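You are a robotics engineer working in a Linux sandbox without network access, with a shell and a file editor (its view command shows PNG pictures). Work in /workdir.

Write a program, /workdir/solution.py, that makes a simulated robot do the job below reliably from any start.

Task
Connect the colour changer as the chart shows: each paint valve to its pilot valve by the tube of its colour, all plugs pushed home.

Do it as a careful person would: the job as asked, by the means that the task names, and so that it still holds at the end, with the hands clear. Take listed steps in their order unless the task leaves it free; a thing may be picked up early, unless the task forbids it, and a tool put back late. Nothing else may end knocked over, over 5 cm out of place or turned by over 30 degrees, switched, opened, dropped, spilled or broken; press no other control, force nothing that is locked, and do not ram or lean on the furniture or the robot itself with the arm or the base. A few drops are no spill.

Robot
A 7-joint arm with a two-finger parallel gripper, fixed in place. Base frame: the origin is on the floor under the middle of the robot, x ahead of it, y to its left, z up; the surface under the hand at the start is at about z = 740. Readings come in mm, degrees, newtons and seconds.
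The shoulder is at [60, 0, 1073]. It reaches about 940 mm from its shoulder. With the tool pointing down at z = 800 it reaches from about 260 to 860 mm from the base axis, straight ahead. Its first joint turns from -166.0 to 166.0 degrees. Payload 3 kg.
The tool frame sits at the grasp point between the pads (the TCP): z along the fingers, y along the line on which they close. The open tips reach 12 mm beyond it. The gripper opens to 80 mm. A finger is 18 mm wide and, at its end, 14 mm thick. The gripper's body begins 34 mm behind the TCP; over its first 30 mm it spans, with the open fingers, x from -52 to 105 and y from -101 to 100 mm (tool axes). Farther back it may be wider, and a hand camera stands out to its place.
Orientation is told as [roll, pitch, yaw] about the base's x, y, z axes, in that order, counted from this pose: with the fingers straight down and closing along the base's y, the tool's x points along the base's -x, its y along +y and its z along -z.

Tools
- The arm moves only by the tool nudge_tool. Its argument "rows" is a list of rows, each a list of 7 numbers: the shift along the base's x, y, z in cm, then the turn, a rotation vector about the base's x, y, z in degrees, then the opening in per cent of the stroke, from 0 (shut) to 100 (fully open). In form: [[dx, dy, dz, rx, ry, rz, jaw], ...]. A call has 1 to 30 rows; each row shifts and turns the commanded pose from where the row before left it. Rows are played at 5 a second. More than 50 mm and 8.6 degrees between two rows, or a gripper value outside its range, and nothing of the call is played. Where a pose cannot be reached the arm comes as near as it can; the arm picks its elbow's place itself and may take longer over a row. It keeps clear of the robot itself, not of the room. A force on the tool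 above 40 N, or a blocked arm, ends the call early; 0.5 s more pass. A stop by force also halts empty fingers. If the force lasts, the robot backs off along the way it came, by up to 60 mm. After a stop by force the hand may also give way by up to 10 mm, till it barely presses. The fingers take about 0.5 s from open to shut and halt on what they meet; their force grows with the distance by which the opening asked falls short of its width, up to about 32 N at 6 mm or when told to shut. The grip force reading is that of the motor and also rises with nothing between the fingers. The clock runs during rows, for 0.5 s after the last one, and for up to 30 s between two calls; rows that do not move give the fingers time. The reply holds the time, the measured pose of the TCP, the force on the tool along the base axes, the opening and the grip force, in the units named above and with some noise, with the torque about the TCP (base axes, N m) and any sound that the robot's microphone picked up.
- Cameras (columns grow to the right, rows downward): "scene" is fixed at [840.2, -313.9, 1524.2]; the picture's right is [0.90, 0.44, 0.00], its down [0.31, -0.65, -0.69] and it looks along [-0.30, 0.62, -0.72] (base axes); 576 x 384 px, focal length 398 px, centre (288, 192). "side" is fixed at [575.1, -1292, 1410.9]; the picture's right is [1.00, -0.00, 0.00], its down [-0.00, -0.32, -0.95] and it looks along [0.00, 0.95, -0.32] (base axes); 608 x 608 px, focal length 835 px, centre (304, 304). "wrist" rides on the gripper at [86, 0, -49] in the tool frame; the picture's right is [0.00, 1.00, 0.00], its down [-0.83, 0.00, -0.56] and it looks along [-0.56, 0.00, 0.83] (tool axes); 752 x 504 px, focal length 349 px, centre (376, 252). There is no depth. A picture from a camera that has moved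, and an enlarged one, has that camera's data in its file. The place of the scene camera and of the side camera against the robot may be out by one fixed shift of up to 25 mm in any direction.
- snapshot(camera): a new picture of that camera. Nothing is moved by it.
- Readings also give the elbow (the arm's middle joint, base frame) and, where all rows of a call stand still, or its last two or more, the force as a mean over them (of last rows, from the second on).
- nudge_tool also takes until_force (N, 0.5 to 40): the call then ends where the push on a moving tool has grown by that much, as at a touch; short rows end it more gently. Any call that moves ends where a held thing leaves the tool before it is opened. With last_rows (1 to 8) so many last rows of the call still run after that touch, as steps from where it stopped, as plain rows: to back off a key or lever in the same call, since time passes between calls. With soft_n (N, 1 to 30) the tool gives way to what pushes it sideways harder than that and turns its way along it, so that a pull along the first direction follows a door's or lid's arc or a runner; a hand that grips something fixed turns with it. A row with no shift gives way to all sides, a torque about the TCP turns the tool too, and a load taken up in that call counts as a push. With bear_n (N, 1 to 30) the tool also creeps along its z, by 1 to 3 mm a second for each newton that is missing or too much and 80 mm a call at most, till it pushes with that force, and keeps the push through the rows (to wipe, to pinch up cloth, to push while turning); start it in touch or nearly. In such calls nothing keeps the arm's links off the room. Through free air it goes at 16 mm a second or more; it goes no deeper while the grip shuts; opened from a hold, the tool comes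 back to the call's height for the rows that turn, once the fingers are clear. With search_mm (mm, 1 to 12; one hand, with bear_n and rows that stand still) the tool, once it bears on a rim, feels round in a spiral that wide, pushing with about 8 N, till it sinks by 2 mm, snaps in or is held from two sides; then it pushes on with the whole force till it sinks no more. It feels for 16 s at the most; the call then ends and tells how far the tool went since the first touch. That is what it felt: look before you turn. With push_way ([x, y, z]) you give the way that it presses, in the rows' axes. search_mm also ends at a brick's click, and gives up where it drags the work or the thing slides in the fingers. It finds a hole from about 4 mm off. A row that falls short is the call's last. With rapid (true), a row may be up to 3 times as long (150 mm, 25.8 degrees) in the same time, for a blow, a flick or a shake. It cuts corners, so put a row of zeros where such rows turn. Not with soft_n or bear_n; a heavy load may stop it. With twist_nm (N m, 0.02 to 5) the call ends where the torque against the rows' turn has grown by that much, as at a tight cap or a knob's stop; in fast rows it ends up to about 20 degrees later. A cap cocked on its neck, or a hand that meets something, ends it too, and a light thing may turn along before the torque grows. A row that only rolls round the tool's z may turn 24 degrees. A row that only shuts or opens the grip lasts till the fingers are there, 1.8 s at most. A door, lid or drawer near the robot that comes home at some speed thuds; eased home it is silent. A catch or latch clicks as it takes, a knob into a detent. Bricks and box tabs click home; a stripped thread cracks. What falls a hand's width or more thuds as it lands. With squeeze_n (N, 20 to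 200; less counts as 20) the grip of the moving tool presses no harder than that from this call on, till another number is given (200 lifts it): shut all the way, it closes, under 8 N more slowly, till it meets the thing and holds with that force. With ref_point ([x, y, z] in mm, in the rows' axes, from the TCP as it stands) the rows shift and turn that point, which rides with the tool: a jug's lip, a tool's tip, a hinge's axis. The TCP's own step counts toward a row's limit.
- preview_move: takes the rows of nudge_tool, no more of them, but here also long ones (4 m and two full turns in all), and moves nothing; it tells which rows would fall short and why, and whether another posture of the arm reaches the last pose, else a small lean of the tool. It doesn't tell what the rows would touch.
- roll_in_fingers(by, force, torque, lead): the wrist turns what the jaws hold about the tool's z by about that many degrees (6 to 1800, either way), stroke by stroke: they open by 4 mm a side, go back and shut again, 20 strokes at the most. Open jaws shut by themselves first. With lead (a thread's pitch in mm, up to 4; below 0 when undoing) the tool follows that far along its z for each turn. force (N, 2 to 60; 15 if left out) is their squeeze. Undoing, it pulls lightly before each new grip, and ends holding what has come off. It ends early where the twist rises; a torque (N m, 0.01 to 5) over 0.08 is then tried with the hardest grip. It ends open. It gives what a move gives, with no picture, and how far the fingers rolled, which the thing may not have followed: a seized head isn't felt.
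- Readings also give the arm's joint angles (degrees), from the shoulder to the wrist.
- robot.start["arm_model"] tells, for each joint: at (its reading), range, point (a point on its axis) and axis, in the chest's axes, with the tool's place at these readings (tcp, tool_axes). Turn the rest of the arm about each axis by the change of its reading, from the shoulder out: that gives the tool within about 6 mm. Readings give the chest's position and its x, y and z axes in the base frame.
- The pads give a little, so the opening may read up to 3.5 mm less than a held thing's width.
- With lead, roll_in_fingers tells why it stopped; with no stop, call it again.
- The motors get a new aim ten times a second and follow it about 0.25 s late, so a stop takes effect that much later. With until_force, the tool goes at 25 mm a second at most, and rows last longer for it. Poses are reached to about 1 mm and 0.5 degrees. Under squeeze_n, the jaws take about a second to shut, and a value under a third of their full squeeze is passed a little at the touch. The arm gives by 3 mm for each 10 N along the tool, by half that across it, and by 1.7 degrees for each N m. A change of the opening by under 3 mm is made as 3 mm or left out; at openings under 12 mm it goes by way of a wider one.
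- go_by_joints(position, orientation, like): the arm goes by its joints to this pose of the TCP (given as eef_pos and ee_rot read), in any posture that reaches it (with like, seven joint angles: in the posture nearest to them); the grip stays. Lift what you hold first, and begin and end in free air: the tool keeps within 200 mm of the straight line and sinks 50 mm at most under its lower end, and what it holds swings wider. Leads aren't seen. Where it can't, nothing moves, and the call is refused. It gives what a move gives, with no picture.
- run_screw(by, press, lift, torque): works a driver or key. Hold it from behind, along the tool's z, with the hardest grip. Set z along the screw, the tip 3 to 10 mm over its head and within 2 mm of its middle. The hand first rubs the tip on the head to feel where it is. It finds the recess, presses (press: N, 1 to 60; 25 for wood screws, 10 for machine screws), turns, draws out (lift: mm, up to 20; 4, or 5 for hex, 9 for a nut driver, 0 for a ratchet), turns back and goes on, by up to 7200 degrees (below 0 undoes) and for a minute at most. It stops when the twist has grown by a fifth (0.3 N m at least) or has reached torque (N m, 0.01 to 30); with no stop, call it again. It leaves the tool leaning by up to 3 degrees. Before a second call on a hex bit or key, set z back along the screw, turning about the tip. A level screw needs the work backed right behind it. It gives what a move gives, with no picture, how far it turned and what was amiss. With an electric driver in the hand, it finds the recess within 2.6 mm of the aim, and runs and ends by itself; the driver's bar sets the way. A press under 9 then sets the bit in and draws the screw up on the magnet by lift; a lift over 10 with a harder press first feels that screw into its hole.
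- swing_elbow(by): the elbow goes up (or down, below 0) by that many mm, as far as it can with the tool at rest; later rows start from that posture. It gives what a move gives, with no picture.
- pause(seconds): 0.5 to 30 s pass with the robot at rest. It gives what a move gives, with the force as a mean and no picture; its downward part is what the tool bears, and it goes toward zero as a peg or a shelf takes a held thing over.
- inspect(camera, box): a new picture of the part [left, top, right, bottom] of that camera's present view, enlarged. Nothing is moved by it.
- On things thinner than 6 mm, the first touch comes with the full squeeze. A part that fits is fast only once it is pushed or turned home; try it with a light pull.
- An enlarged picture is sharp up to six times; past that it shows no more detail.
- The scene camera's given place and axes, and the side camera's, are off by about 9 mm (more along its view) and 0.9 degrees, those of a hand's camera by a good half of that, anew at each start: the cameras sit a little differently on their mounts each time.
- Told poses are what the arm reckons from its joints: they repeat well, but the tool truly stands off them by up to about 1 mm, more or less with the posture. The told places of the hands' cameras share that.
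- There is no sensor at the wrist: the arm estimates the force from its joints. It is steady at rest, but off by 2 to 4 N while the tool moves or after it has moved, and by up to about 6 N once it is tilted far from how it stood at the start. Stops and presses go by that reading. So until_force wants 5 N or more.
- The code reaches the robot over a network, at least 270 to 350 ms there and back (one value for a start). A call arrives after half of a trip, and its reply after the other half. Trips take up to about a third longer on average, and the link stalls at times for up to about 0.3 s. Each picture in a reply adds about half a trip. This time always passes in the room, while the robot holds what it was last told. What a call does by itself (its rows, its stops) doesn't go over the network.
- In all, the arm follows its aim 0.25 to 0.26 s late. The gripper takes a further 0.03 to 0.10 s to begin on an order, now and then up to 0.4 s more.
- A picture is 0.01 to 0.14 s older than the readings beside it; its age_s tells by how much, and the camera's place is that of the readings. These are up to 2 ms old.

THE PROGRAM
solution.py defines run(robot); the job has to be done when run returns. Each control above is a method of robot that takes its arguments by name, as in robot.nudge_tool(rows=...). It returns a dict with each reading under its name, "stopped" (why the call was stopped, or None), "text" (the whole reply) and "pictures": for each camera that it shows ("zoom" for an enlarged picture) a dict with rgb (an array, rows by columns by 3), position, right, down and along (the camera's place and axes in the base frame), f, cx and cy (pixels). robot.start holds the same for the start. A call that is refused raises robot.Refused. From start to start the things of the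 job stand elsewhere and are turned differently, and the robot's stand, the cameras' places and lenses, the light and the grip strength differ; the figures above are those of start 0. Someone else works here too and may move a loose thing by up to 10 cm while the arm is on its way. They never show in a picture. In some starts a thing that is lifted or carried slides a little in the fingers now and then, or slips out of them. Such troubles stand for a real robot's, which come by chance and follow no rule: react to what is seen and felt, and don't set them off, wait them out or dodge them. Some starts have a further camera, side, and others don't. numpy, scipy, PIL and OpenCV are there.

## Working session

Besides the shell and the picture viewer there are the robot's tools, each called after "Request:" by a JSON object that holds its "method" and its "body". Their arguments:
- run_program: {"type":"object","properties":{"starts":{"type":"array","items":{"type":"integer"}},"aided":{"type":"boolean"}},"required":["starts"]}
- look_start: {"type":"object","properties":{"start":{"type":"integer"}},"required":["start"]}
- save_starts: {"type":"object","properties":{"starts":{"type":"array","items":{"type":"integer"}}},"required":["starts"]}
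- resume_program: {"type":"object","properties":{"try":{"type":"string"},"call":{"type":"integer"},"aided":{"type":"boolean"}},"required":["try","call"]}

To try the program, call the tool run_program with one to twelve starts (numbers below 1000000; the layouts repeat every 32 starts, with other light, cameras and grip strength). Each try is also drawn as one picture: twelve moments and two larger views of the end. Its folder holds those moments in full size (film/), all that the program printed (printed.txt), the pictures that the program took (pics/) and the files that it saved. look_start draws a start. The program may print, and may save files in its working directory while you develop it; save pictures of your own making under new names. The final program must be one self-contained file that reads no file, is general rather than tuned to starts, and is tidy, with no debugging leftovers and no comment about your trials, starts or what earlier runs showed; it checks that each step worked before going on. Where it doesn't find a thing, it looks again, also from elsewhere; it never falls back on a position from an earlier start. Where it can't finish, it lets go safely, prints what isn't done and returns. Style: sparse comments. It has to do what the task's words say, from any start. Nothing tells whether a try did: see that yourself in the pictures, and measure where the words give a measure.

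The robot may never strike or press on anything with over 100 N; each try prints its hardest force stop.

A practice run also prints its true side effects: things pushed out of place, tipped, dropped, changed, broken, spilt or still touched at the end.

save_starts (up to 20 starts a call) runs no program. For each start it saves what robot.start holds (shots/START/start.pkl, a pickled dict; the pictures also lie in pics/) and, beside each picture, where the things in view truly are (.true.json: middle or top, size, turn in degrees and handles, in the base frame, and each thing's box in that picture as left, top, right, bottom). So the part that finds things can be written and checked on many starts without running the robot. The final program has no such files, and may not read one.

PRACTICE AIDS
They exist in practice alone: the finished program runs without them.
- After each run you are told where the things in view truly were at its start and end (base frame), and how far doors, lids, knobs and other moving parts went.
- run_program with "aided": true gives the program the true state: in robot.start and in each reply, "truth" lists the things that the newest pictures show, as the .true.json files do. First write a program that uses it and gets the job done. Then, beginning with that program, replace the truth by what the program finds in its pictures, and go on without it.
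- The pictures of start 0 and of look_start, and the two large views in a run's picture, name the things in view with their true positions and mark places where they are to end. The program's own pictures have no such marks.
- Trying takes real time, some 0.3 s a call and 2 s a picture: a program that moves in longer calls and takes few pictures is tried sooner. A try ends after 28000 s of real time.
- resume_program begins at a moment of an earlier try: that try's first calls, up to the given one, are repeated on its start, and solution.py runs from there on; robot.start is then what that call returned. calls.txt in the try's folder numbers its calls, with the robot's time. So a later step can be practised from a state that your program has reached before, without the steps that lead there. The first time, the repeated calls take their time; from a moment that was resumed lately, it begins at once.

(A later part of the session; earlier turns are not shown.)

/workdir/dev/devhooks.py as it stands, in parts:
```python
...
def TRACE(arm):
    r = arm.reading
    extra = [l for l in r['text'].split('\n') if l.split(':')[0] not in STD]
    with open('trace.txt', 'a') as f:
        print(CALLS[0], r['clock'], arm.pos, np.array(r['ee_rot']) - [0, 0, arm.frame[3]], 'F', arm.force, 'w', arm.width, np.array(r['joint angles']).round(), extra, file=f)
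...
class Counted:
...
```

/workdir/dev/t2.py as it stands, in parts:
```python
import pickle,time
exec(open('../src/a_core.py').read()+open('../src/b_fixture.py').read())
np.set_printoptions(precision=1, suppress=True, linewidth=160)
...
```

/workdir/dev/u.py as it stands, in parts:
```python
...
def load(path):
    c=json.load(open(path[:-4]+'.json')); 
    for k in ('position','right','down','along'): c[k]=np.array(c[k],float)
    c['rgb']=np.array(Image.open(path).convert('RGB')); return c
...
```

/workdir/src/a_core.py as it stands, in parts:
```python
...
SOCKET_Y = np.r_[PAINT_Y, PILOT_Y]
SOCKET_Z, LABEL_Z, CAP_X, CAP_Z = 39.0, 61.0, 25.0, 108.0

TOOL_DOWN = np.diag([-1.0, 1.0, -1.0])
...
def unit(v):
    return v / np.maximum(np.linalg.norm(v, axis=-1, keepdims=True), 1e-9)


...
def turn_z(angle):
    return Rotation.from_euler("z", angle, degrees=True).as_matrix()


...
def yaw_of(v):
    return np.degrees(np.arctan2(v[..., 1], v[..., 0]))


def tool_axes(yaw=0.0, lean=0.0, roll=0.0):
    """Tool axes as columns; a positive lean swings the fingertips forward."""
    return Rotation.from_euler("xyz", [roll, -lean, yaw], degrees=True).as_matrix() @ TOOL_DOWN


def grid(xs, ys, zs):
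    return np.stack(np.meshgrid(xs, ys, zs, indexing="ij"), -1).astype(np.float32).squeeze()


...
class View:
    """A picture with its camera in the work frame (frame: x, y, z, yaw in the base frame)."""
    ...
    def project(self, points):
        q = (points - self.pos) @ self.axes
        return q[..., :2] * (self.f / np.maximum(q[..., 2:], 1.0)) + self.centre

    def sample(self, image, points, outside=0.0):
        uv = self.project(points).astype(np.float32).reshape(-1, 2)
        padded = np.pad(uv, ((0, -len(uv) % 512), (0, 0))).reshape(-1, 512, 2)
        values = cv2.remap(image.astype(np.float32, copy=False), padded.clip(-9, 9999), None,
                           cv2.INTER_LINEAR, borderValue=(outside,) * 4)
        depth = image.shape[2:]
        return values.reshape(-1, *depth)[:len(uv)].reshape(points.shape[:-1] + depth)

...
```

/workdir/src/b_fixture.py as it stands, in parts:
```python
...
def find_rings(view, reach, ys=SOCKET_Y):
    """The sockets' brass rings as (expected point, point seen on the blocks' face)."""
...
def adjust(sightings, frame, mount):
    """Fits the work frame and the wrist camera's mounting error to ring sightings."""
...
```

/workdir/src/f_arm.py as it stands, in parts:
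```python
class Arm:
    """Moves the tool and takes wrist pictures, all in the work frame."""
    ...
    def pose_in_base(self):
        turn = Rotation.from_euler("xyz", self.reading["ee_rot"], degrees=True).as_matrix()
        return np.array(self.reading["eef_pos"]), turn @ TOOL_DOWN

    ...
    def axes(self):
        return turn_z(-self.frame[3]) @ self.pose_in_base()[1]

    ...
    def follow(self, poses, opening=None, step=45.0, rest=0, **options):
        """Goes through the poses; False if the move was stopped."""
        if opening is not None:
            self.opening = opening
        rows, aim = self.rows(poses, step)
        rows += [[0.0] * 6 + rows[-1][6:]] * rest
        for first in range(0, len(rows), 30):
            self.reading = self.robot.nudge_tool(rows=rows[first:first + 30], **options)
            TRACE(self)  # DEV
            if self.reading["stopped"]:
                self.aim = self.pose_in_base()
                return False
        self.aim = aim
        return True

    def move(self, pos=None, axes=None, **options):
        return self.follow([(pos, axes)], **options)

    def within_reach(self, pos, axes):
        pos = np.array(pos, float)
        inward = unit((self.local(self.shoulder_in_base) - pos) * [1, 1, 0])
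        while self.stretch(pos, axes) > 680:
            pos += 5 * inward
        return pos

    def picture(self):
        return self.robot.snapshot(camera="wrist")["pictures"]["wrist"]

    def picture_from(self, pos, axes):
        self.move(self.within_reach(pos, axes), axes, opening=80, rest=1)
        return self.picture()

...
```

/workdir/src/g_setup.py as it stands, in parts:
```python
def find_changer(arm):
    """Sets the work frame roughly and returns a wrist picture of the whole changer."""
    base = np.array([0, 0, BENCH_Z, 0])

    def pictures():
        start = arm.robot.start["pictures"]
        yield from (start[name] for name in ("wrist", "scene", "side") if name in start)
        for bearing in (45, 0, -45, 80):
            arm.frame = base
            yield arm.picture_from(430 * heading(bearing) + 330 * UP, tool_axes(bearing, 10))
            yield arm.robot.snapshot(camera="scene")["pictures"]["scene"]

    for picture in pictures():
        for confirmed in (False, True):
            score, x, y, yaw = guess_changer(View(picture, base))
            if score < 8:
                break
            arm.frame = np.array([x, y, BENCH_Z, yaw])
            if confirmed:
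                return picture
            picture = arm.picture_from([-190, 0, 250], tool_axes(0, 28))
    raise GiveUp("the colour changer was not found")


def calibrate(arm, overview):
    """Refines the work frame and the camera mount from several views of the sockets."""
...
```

View /workdir/pics/a.png

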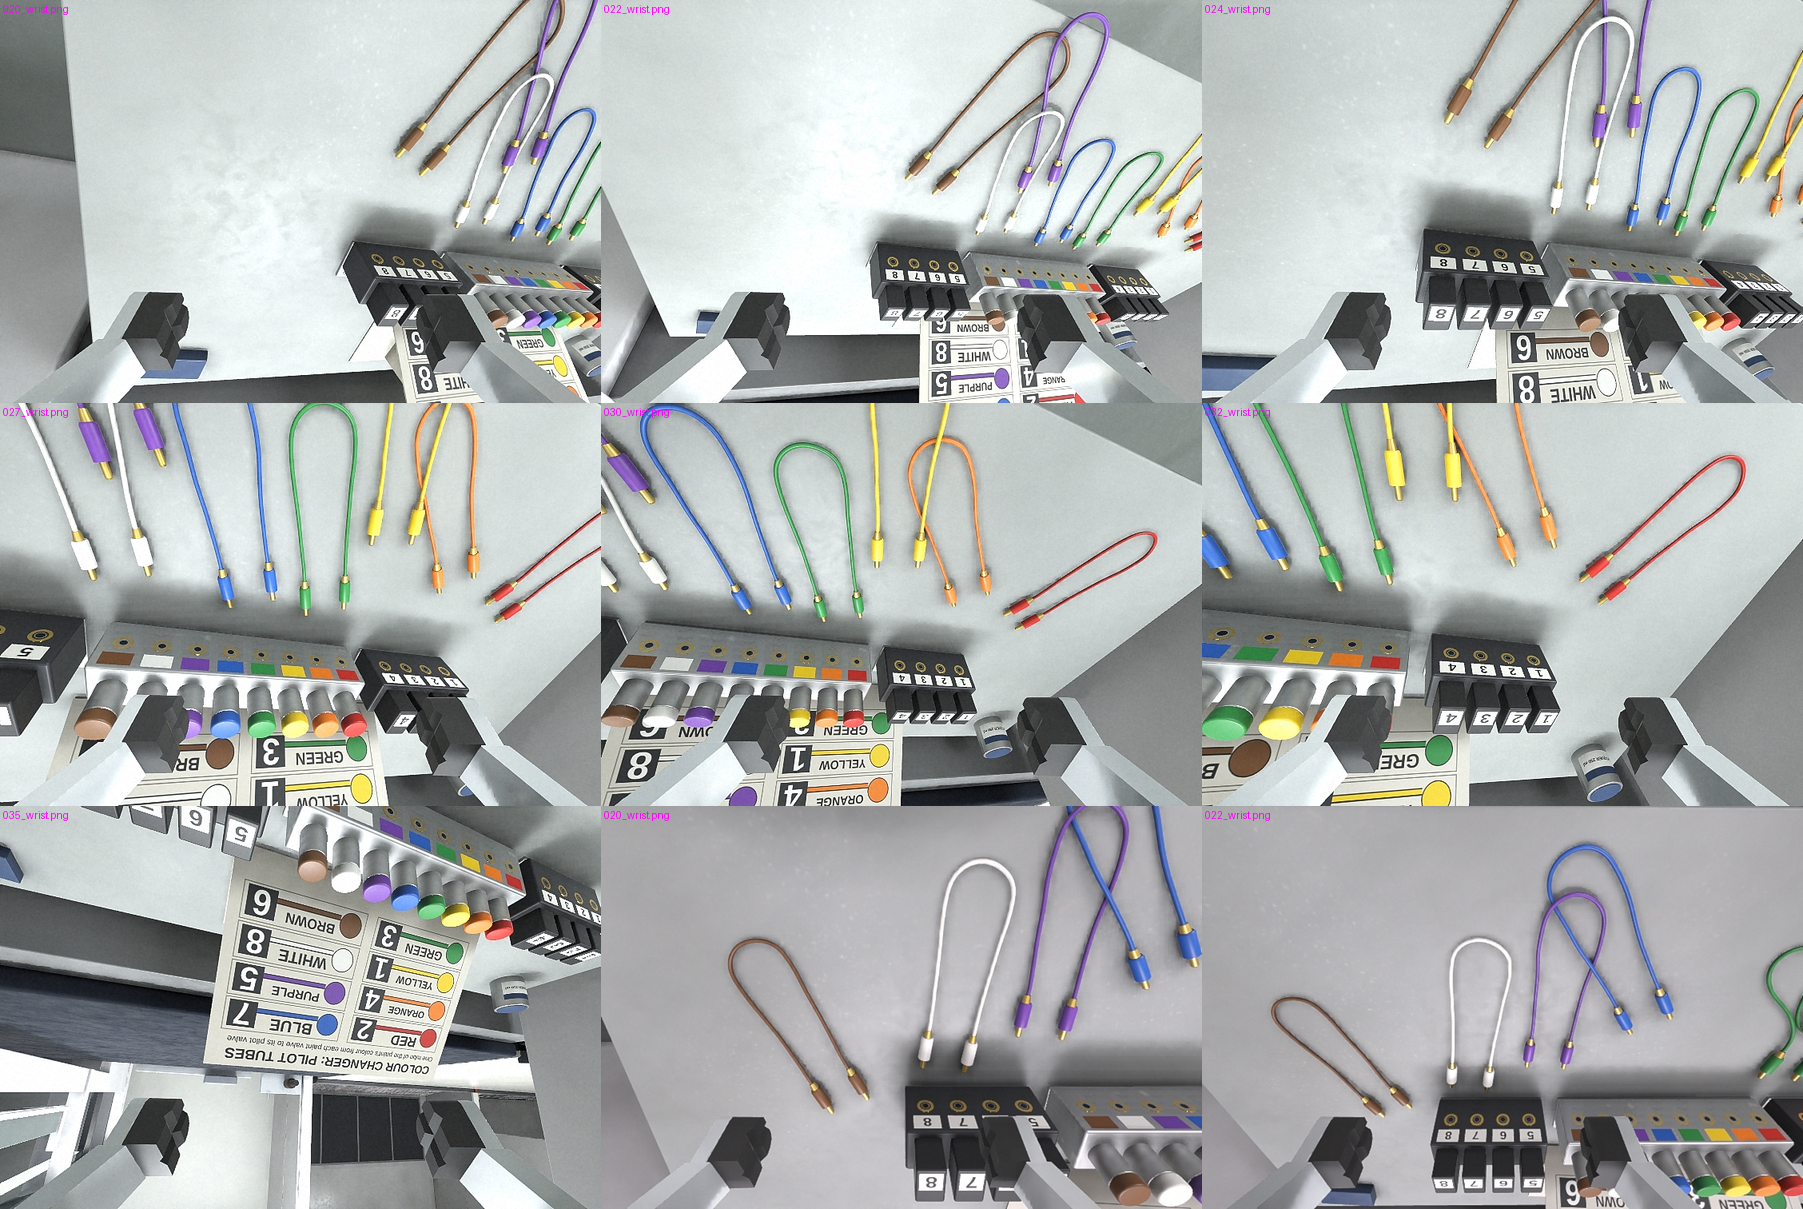

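```bash
cd /workdir; cat runs/007_start6/trace.txt; cat runs/007_start12/trace.txt
```

```text
1 3.2 [-190.5   -0.5  249.5] [ -0.1 -27.8   0.1] F [-0.6 -0.3  1.1] w 80.0 [ 59. -25. -36. 165. -25.  10.   1.] []
3 6.5 [-130.5    0.2  150.3] [  0.2 -35.1  -0.1] F [-1.8 -0.1  0.5] w 80.0 [ 153.  -16. -124.  160.    3.  -22.  -24.] []
5 8.8 [-132.6   62.3  141.1] [  1.3 -31.4  -9.4] F [-0.3  0.7  0.4] w 80.0 [ 163.  -28. -110.  151.   61.  -33.  -59.] ['out of reach, approached as far as the arm can: row 2 (row 2: joint 1, 6 at its end (1 is at the shoulder); short by 10.0 mm and 1.0 degrees)']
7 11.7 [-102.9   42.3  161.7] [ 26.1 -25.4  14.2] F [-3.3 -1.2  0.7] w 80.0 [ 145.  -19. -115.  140.   38.   31.  -71.] []
9 14.3 [ -92.4 -138.   131.2] [  0.  -34.1  21.2] F [-1.6 -1.3  0.9] w 80.0 [ 142.  -30. -124.  136.   32.    7.  -88.] []
11 16.8 [-122.2 -308.   161.3] [-17.4 -22.5  21.9] F [-0.8  1.7  1.2] w 80.0 [ 150.  -26. -147.  127.    2.    6.  -68.] []
13 19.7 [-141.6 -327.4  141. ] [  0.  -34.1  49.2] F [-3.5 -1.3  1.2] w 80.0 [ 128.  -48. -127.  105.   -4.   50.  -99.] []
15 22.7 [-131.9 -477.2  231. ] [12.3  0.9 17.4] F [-2.   0.2 -0.2] w 80.0 [ 156.  -65. -135.   39.  -35.   97.  -60.] []
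17 25.3 [-241.  -387.5  240.8] [  8.7 -10.2  17.9] F [-1.7 -0.3 -0.2] w 80.0 [ 108.  -46. -107.  104.  -33.   68.  -53.] []
19 27.7 [-131.2 -297.3  230.8] [12.3  1.4 17.4] F [-2.4  0.2  1.3] w 80.0 [ 131.  -45. -114.   97.  -34.   76.  -37.] []
21 30.6 [-131.7  -17.5  231. ] [12.2  1.3 17.4] F [-1.1  1.1  1.5] w 80.0 [120. -31. -90. 131. -25.  59. -15.] []
23 33.0 [-241.1   72.   241.4] [  8.5 -10.4  17.8] F [-1.7 -0.4  0.2] w 80.0 [ 86. -46. -57. 162. -36.  47.  -2.] []
25 35.5 [-130.5  162.4  230.8] [12.5  1.2 17.4] F [-2.8  0.   0.6] w 80.0 [130. -20. -81. 138. -11.  50.  -5.] []
27 38.8 [ -71.3 -158.2  320.6] [ -2.5 -38.3  22.6] F [-0.9 -0.7  0.6] w 80.0 [106. -45. -88. 130. -31.  28. -35.] []
1 2.5 [-190.4   -0.2  250.2] [ -0.1 -28.    0. ] F [-1.7 -0.   1. ] w 79.9 [ 45. -26. -11. 170.  -2.   8.  -7.] []
3 6.1 [-130.3   -0.8  150. ] [ -0.1 -34.7  -0.1] F [-1.   0.1 -0.8] w 79.9 [ 80.  18. -55. 155. -48. -31.  37.] []
5 8.8 [-120.9  219.8  110. ] [  0.  -22.1 -29.9] F [0.5 0.9 1.3] w 79.9 [119.  23. -50. 145.  -6.   8.  64.] []
7 11.6 [-89.7 199.3 130.1] [ 20.4 -10.1   0. ] F [1.  0.3 0.5] w 79.9 [ 36.  15.  25. 139.  41.  17. -26.] []
9 14.2 [-80.5  19.3 100.4] [  0.1 -25.1  -0. ] F [-0.5 -0.9  2.3] w 79.9 [ 26.  20.  21. 145.  34. -12. -36.] []
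11 16.5 [-109.7 -150.4  130.3] [-20.  -20.1  -0.1] F [0.4 0.7 0. ] w 79.9 [ 71.  23. -39. 144.  35.  -5. -40.] []
13 19.3 [-130.  -170.3  110.3] [ -0.3 -25.3  28.2] F [-1.3  0.1  2.3] w 79.9 [-17.  19.  35. 139.  43.  15. -98.] []
15 22.0 [-119.9 -320.4  200. ] [ 0.  11.9 -0.2] F [-1.1  0.6  0.7] w 79.9 [  7.  24.   1. 104.  -9.  62. -32.] []
17 24.3 [-230.4 -230.4  210.1] [ 0.  -0.3 -0.1] F [1.  0.6 0.2] w 79.9 [  4.  -3.   2. 142.   0.  41. -39.] []
19 26.6 [-119.5 -139.6  199.7] [-0.1 11.9  0.3] F [-0.7  0.7  2. ] w 79.9 [ 13.  11.  11. 124.  -8.  57. -17.] []
21 29.4 [-119.5  140.2  200.1] [ 0.  11.8  0. ] F [0.8 1.1 2.3] w 79.9 [ 29.   6.  25. 130.  -1.  56.  10.] []
23 31.6 [-229.7  230.   209.8] [-0.1  0.   0. ] F [-0.6 -0.5 -0.3] w 79.9 [ 38. -15.  33. 153.  13.  41.  16.] []
25 33.9 [-118.8  320.1  200.4] [ 0.1 11.9 -0.1] F [-1.  -0.6  2.3] w 79.9 [ 39.  17.  35. 118.  -5.  58.  31.] []
27 37.1 [-59.6  -0.4 289.6] [  0.  -30.2  -0.2] F [-0.2  0.5  2. ] w 79.9 [ 26.  -7.  15. 145.  18.  13. -21.] []
```

```bash
cd /workdir/dev; cat > lib.py <<'EOF'
import pickle,time,glob,json,sys,os
from PIL import Image
for _f in sorted(glob.glob('/workdir/src/*.py')):
    exec(compile(open(_f).read(),_f,'exec'))
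np.set_printoptions(precision=1, suppress=True, linewidth=200)
def LOG(*a): print(*[np.round(x, 2) if isinstance(x, (float, np.floating)) else x for x in a])
def SAVE(*a): pass
def ticks(im,k,a0,b0,sa,sb,every=10):
    im=np.ascontiguousarray(im.clip(0,255).astype(np.uint8)); e=int(every*k)
    for i in range(0,im.shape[1],e): cv2.putText(im,str(int(a0+sa*i/k)),(i,12),0,0.35,(255,0,255))
    for i in range(0,im.shape[0],e): cv2.putText(im,str(int(b0+sb*i/k)),(2,i+4),0,0.35,(255,0,255))
    im[::e,::5]=(0,255,255); im[::5,::e]=(0,255,255)
    return im
def tile(ims,cols,out='/workdir/pics/a.png'):
    h=max(i.shape[0] for i in ims);w=max(i.shape[1] for i in ims)
    M=np.zeros((h*((len(ims)+cols-1)//cols),w*cols,3),np.uint8)
    for n,i in enumerate(ims):
        if i.ndim==2:i=np.dstack([i]*3)
        M[n//cols*h:n//cols*h+i.shape[0],n%cols*w:n%cols*w+i.shape[1]]=i.clip(0,255)
    Image.fromarray(M).save(out)
def vray(v,uv): return unit(v.axes@np.r_[(np.array(uv)-v.centre)/v.f,1])
def vtri(obs):
    A=np.zeros((3,3));b=np.zeros(3)
    for v,P in obs:
        d=unit(np.array(P)-v.pos) if len(P)==3 else vray(v,P);M=np.eye(3)-np.outer(d,d);A+=M;b+=M@v.pos
    return np.linalg.solve(A,b)
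EOF
cat > t3.py <<'EOF'
from lib import *
log=pickle.load(open('../runs/005_start0/log.pkl','rb'))
frame=np.array([700.5,346,740.2,45]);mount=np.array([3.3,1.3,-11.4,.3,-.2,-.5])
S=[]
for r,p in log:
    v=View(p,frame,mount);rings=find_rings(v,5)
    if len(rings)>2:
        a,b=map(np.array,zip(*rings));S.append((p,a,v.project(b)))
frame,mount,e=adjust(S,frame,mount);print(frame,mount*10,e);pickle.dump((frame,mount),open('cal0.pkl','wb'))
V=[View(p,frame,mount) for r,p in log]
ims=[];k=4
for n in (5,8,13):
    ims.append(ticks(V[n].sample(V[n].rgb,grid(12,70-np.arange(0,140,1/k),140-np.arange(0,90,1/k)).transpose(1,0,2)),k,70,140,-1,-1))
for n in (13,15,12):
    ims.append(ticks(V[n].sample(V[n].rgb,grid(70-np.arange(0,90,1/k),70-np.arange(0,140,1/k),110)),k,70,70,-1,-1))
f2,m2,pics=pickle.load(open(glob.glob('../runs/007_start0/*data.pkl')[0],'rb'))
C=View(pics[-1],frame,mount)
best=[]
for x0 in range(70,150,2):
  for t in range(10,45):
    s,y=np.meshgrid(np.arange(150,260,2.),np.arange(-130,130,2.))
    P=np.stack([x0+s*np.sin(np.radians(t)),y,s*np.cos(np.radians(t))],-1)
    best.append((np.corrcoef(C.sample(C.rgb[...,1],P).ravel(),V[12].sample(V[12].rgb[...,1],P).ravel())[0,1],x0,t))
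print(sorted(best)[-5:]);_,x0,t=max(best)
k=1.2
y,s=np.meshgrid(230-np.arange(0,460,1/k),360-np.arange(0,300,1/k))
P=np.stack([x0+s*np.sin(np.radians(t)),y,s*np.cos(np.radians(t))],-1)
ims.append(ticks(C.sample(C.rgb,P),k,230,360,-1,-1,20))
for st in (5,12):
    f2,m2,pics=pickle.load(open(glob.glob(f'../runs/007_start{st}/*data.pkl')[0],'rb'));C=View(pics[-1],f2,m2)
    ims.append(ticks(C.sample(C.rgb,P),k,230,360,-1,-1,20))
tile(ims,3)
EOF
python3 t3.py
```

```text
[700.5 346.  740.4  44.9] [  30.7   12.4 -122.8    3.3   -2.6   -5.1] 0.3906806945651094
[(np.float64(0.9743444719793758), 100, 29), (np.float64(0.9748672411257273), 94, 31), (np.float64(0.9750728989013359), 96, 30), (np.float64(0.9750862132239779), 102, 29), (np.float64(0.9753572393874256), 98, 30)]
```

View /workdir/pics/a.png

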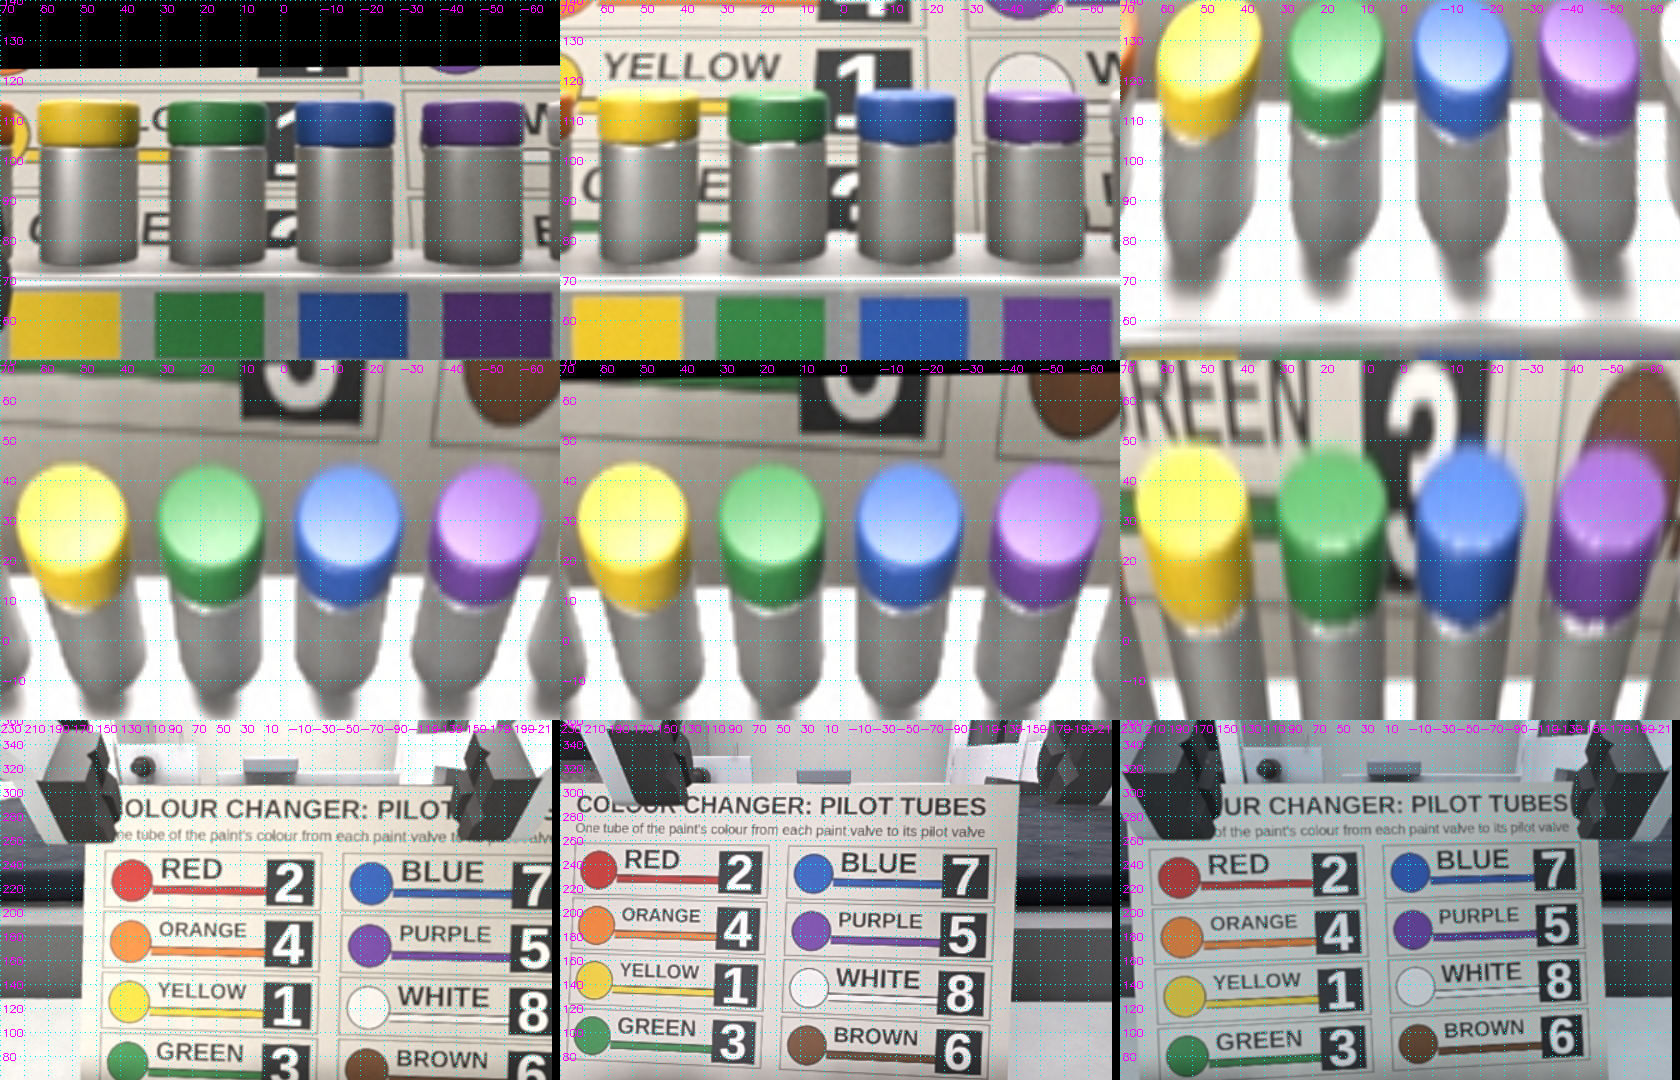

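```bash
cd /workdir; python3 - <<'EOF'
import re
s=open('src/f_arm.py').read()
s=s.replace('''            if self.reading["stopped"]:
''','''            if self.reading["stopped"] or "out of reach" in self.reading["text"]:
''')
s=s.replace('''    def picture(self):
''','''    def travel(self, pos, axes):
        """Goes to a pose high above the bench, with the elbow upright."""
        if self.move(pos, axes, rest=1) and abs(self.reading["joint angles"][2]) < 40:
            return
        turn = turn_z(self.frame[3])
        there = turn @ pos + self.frame[:3]
        angles = Rotation.from_matrix(turn @ axes @ TOOL_DOWN).as_euler("xyz", degrees=True)
        bearing = float(yaw_of(there - self.shoulder_in_base))
        try:
            self.reading = self.robot.go_by_joints(
                position=there.tolist(), orientation=angles.tolist(),
                like=[bearing, 15, 0, 120, 0, 50, bearing - float(angles[2])])
        except self.robot.Refused as why:
            LOG("refused", why)  # DEV
            return
        TRACE(self)  # DEV
        self.aim = self.pose_in_base()

    def picture(self):
''')
s=s.replace('''        self.move(self.within_reach(pos, axes), axes, opening=80, rest=1)
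''','''        self.opening = 80
        self.travel(self.within_reach(pos, axes), axes)
''')
open('src/f_arm.py','w').write(s)
s=open('src/g_setup.py').read()
s=s.replace("arm.picture_from([-190, 0, 250], tool_axes(0, 28))","arm.picture_from([-130, 0, 220], tool_axes(0, 12))")
s=re.sub(r"    stations = .*?\n    sightings",'''    stations = [([-100, 0, 140], (0, 20, 0)), ([-120, 230, 110], (-30, 20, 0)),
                ([-90, 200, 130], (0, 8, 20)), ([-80, 20, 100], (0, 25, 0)),
                ([-110, -150, 130], (0, 18, -20)), ([-130, -180, 110], (28, 22, 0))]
    sightings''',s,flags=re.S)
open('src/g_setup.py','w').write(s)
s=open('src/a_core.py').read()
s=s.replace("25.0, 108.0","25.0, 111.0")
open('src/a_core.py','w').write(s)
EOF
cat src/a_core.py dev/devhooks.py src/b_fixture.py src/f_arm.py src/g_setup.py > solution.py; cat >> solution.py <<'EOF'
def run(robot):
    robot = Counted(robot)
    arm = Arm(robot)
    calibrate(arm, find_changer(arm))
    pics = []
    for y0 in (-230, 230):
        for pos, lean in (([-130, y0 - 90, 200], -12), ([-60, y0, 200], -27), ([-130, y0 + 90, 200], -12)):
            pics.append(arm.picture_from(pos, tool_axes(0, lean)))
    pics.append(arm.picture_from([-40, 0, 290], tool_axes(0, 28)))
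    z = [robot.inspect(camera='wrist', box=b)['pictures']['zoom'] for b in ([126,320,326,454],[426,320,626,454])]
    SAVE('data', (arm.frame, arm.mount, pics, z))
    for x, y, yaw in [(-190, 100, 0), (-200, 0, -30), (-190, 200, 35), (-150, -400, -30), (-100, -400, 30), (-60, 450, -30)]:
        arm.move([x, y, 130], tool_axes(yaw, 25))
        arm.move([x, y, 60 if x < -99 else 130], tool_axes(yaw, 25))
        arm.move([x, y, 130], tool_axes(yaw, 25))
        arm.move([-50, np.sign(y - 1) * 286, 130], tool_axes(0, 25))
        arm.move([-30, np.sign(y - 1) * 286, 50], tool_axes(0, 25))
        arm.move([-60, np.sign(y - 1) * 286, 130], tool_axes(0, 25))
        arm.travel(arm.within_reach([-130, y, 200], tool_axes(0, -12)), tool_axes(0, -12))
EOF
```

```text
(no output)
```

Request:
{"method": "run_program", "body": {"starts": [6,12,18,25]}}

```text
start 6: the program ran to its end; ended at 130 s after 77 calls; force stops 0; side effects: none; picture: runs/008_start6/film.png
truly, at the start (base frame, mm): red tube middle [124.0, 494.0, 743.0]; red plug middle [226.0, 544.0, 746.0], turned -76.0 degrees; red plug middle [238.0, 497.0, 746.0], turned -76.0 degrees; orange tube middle [282.0, 309.0, 743.0]; orange plug middle [270.0, 422.0, 746.0], turned -6.0 degrees; orange plug middle [317.0, 416.0, 746.0], turned -6.0 degrees; yellow tube middle [293.0, 221.0, 744.0]; yellow plug middle [327.0, 329.0, 746.0], turned -29.0 degrees; yellow plug middle [369.0, 305.0, 746.0], turned -30.0 degrees; green tube middle [405.0, 253.0, 743.0]; green plug middle [430.0, 364.0, 746.0], turned -25.0 degrees; green plug middle [473.0, 344.0, 746.0], turned -25.0 degrees; blue tube middle [473.0, 191.0, 743.0]; blue plug middle [496.0, 302.0, 746.0], turned -24.0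 degrees; blue plug middle [540.0, 283.0, 746.0], turned -24.0 degrees; purple tube middle [489.0, 30.0, 744.0]
truly, at the end (base frame, mm): red tube middle [124.0, 494.0, 743.0]; red plug middle [226.0, 544.0, 746.0], turned -76.0 degrees; red plug middle [238.0, 497.0, 746.0], turned -76.0 degrees; orange tube middle [282.0, 309.0, 743.0]; orange plug middle [270.0, 422.0, 746.0], turned -6.0 degrees; orange plug middle [317.0, 416.0, 746.0], turned -6.0 degrees; yellow tube middle [293.0, 221.0, 744.0]; yellow plug middle [327.0, 329.0, 746.0], turned -29.0 degrees; yellow plug middle [369.0, 305.0, 746.0], turned -30.0 degrees; green tube middle [405.0, 253.0, 743.0]; green plug middle [430.0, 364.0, 746.0], turned -25.0 degrees; green plug middle [473.0, 344.0, 746.0], turned -25.0 degrees; blue tube middle [473.0, 191.0, 743.0]; blue plug middle [496.0, 302.0, 746.0], turned -24.0 degrees; blue plug middle [540.0, 283.0, 746.0], turned -24.0 degrees; purple tube middle [489.0, 30.0, 744.0]

start 12: the program ran to its end; ended at 131 s after 79 calls; force stops 0; side effects: none; picture: runs/008_start12/film.png
truly, at the start (base frame, mm): red tube middle [184.0, 515.0, 743.0]; red plug middle [249.0, 608.0, 746.0], turned -47.0 degrees; red plug middle [281.0, 572.0, 746.0], turned -47.0 degrees; orange tube middle [209.0, 308.0, 743.0]; orange plug middle [209.0, 421.0, 746.0], turned -12.0 degrees; orange plug middle [256.0, 411.0, 746.0], turned -12.0 degrees; yellow tube middle [253.0, 430.0, 746.0]; yellow plug middle [328.0, 514.0, 746.0], turned -55.0 degrees; yellow plug middle [355.0, 474.0, 746.0], turned -55.0 degrees; green tube middle [343.0, 302.0, 743.0]; green plug middle [419.0, 386.0, 746.0], turned -54.0 degrees;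 green plug middle [447.0, 347.0, 746.0], turned -54.0 degrees; blue tube middle [424.0, 137.0, 744.0]; blue plug middle [421.0, 250.0, 746.0], turned -9.0 degrees; blue plug middle [468.0, 241.0, 746.0], turned -12.0 degrees; purple tube middle [455.0, 72.0, 745.0]
truly, at the end (base frame, mm): red tube middle [184.0, 515.0, 743.0]; red plug middle [249.0, 608.0, 746.0], turned -47.0 degrees; red plug middle [281.0, 572.0, 746.0], turned -47.0 degrees; orange tube middle [209.0, 308.0, 743.0]; orange plug middle [209.0, 421.0, 746.0], turned -12.0 degrees; orange plug middle [256.0, 411.0, 746.0], turned -12.0 degrees; yellow tube middle [253.0, 430.0, 746.0]; yellow plug middle [328.0, 514.0, 746.0], turned -55.0 degrees; yellow plug middle [355.0, 474.0, 746.0], turned -55.0 degrees; green tube middle [343.0, 302.0, 743.0]; green plug middle [419.0, 386.0, 746.0], turned -54.0 degrees; green plug middle [447.0, 347.0, 746.0], turned -54.0 degrees; blue tube middle [424.0, 137.0, 744.0]; blue plug middle [421.0, 250.0, 746.0], turned -9.0 degrees; blue plug middle [468.0, 241.0, 746.0], turned -12.0 degrees; purple tube middle [455.0, 72.0, 745.0]

start 18: the program ran to its end; ended at 119 s after 72 calls; force stops 0; side effects: none; picture: runs/008_start18/film.png
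truly, at the start (base frame, mm): red tube middle [248.0, 618.0, 743.0]; red plug middle [321.0, 704.0, 746.0], turned -53.0 degrees; red plug middle [350.0, 666.0, 746.0], turned -53.0 degrees; orange tube middle [343.0, 556.0, 743.0]; orange plug middle [406.0, 650.0, 746.0], turned -46.0 degrees; orange plug middle [439.0, 615.0, 746.0], turned -46.0 degrees; yellow tube middle [411.0, 492.0, 743.0]; yellow plug middle [489.0, 574.0, 746.0], turned -56.0 degrees; yellow plug middle [516.0, 534.0, 746.0], turned -56.0 degrees; green tube middle [539.0, 349.0, 743.0]; green plug middle [541.0, 462.0, 746.0], turned -13.0 degrees; green plug middle [587.0, 451.0, 746.0], turned -13.0 degrees; blue tube middle [611.0, 275.0, 748.0]; blue plug middle [626.0, 386.0, 746.0], turned -20.0 degrees; blue plug middle [671.0, 370.0, 746.0], turned -20.0 degrees; purple tube middle [566.0, 217.0, 743.0]
truly, at the end (base frame, mm): red tube middle [248.0, 618.0, 743.0]; red plug middle [321.0, 704.0, 746.0], turned -53.0 degrees; red plug middle [350.0, 666.0, 746.0], turned -53.0 degrees; orange tube middle [343.0, 556.0, 743.0]; orange plug middle [406.0, 650.0, 746.0], turned -46.0 degrees; orange plug middle [439.0, 615.0, 746.0], turned -46.0 degrees; yellow tube middle [411.0, 492.0, 743.0]; yellow plug middle [489.0, 574.0, 746.0], turned -56.0 degrees; yellow plug middle [516.0, 534.0, 746.0], turned -56.0 degrees; green tube middle [539.0, 349.0, 743.0]; green plug middle [541.0, 462.0, 746.0], turned -13.0 degrees; green plug middle [587.0, 451.0, 746.0], turned -13.0 degrees; blue tube middle [611.0, 275.0, 748.0]; blue plug middle [626.0, 386.0, 746.0], turned -20.0 degrees; blue plug middle [671.0, 370.0, 746.0], turned -20.0 degrees; purple tube middle [566.0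, 217.0, 743.0]

start 25: the program ran to its end; ended at 112 s after 73 calls; force stops 0; side effects: none; picture: runs/008_start25/film.png
truly, at the start (base frame, mm): red tube middle [382.0, 534.0, 743.0]; red plug middle [394.0, 647.0, 746.0], turned -18.0 degrees; red plug middle [439.0, 632.0, 746.0], turned -18.0 degrees; orange tube middle [409.0, 406.0, 743.0]; orange plug middle [466.0, 504.0, 746.0], turned -43.0 degrees; orange plug middle [501.0, 471.0, 746.0], turned -43.0 degrees; yellow tube middle [486.0, 315.0, 743.0]; yellow plug middle [544.0, 412.0, 746.0], turned -43.0 degrees; yellow plug middle [579.0, 379.0, 746.0], turned -43.0 degrees; green tube middle [495.0, 187.0, 743.0]; green plug middle [555.0, 283.0, 746.0], turned -45.0 degrees; green plug middle [589.0, 249.0, 746.0], turned -45.0 degrees; blue tube middle [661.0, 174.0, 743.0]; blue plug middle [718.0, 272.0, 746.0], turned -42.0 degrees; blue plug middle [753.0, 240.0, 746.0], turned -42.0 degrees; purple tube middle [627.0, 79.0, 744.0]
truly, at the end (base frame, mm): red tube middle [382.0, 534.0, 743.0]; red plug middle [394.0, 647.0, 746.0], turned -18.0 degrees; red plug middle [439.0, 632.0, 746.0], turned -18.0 degrees; orange tube middle [409.0, 406.0, 743.0]; orange plug middle [466.0, 504.0, 746.0], turned -43.0 degrees; orange plug middle [501.0, 471.0, 746.0], turned -43.0 degrees; yellow tube middle [486.0, 315.0, 743.0]; yellow plug middle [544.0, 412.0, 746.0], turned -43.0 degrees; yellow plug middle [579.0, 379.0, 746.0], turned -43.0 degrees; green tube middle [495.0, 187.0, 743.0]; green plug middle [555.0, 283.0, 746.0], turned -45.0 degrees; green plug middle [589.0, 249.0, 746.0], turned -45.0 degrees; blue tube middle [661.0, 174.0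, 743.0]; blue plug middle [718.0, 272.0, 746.0], turned -42.0 degrees; blue plug middle [753.0, 240.0, 746.0], turned -42.0 degrees; purple tube middle [627.0, 79.0, 744.0]
```

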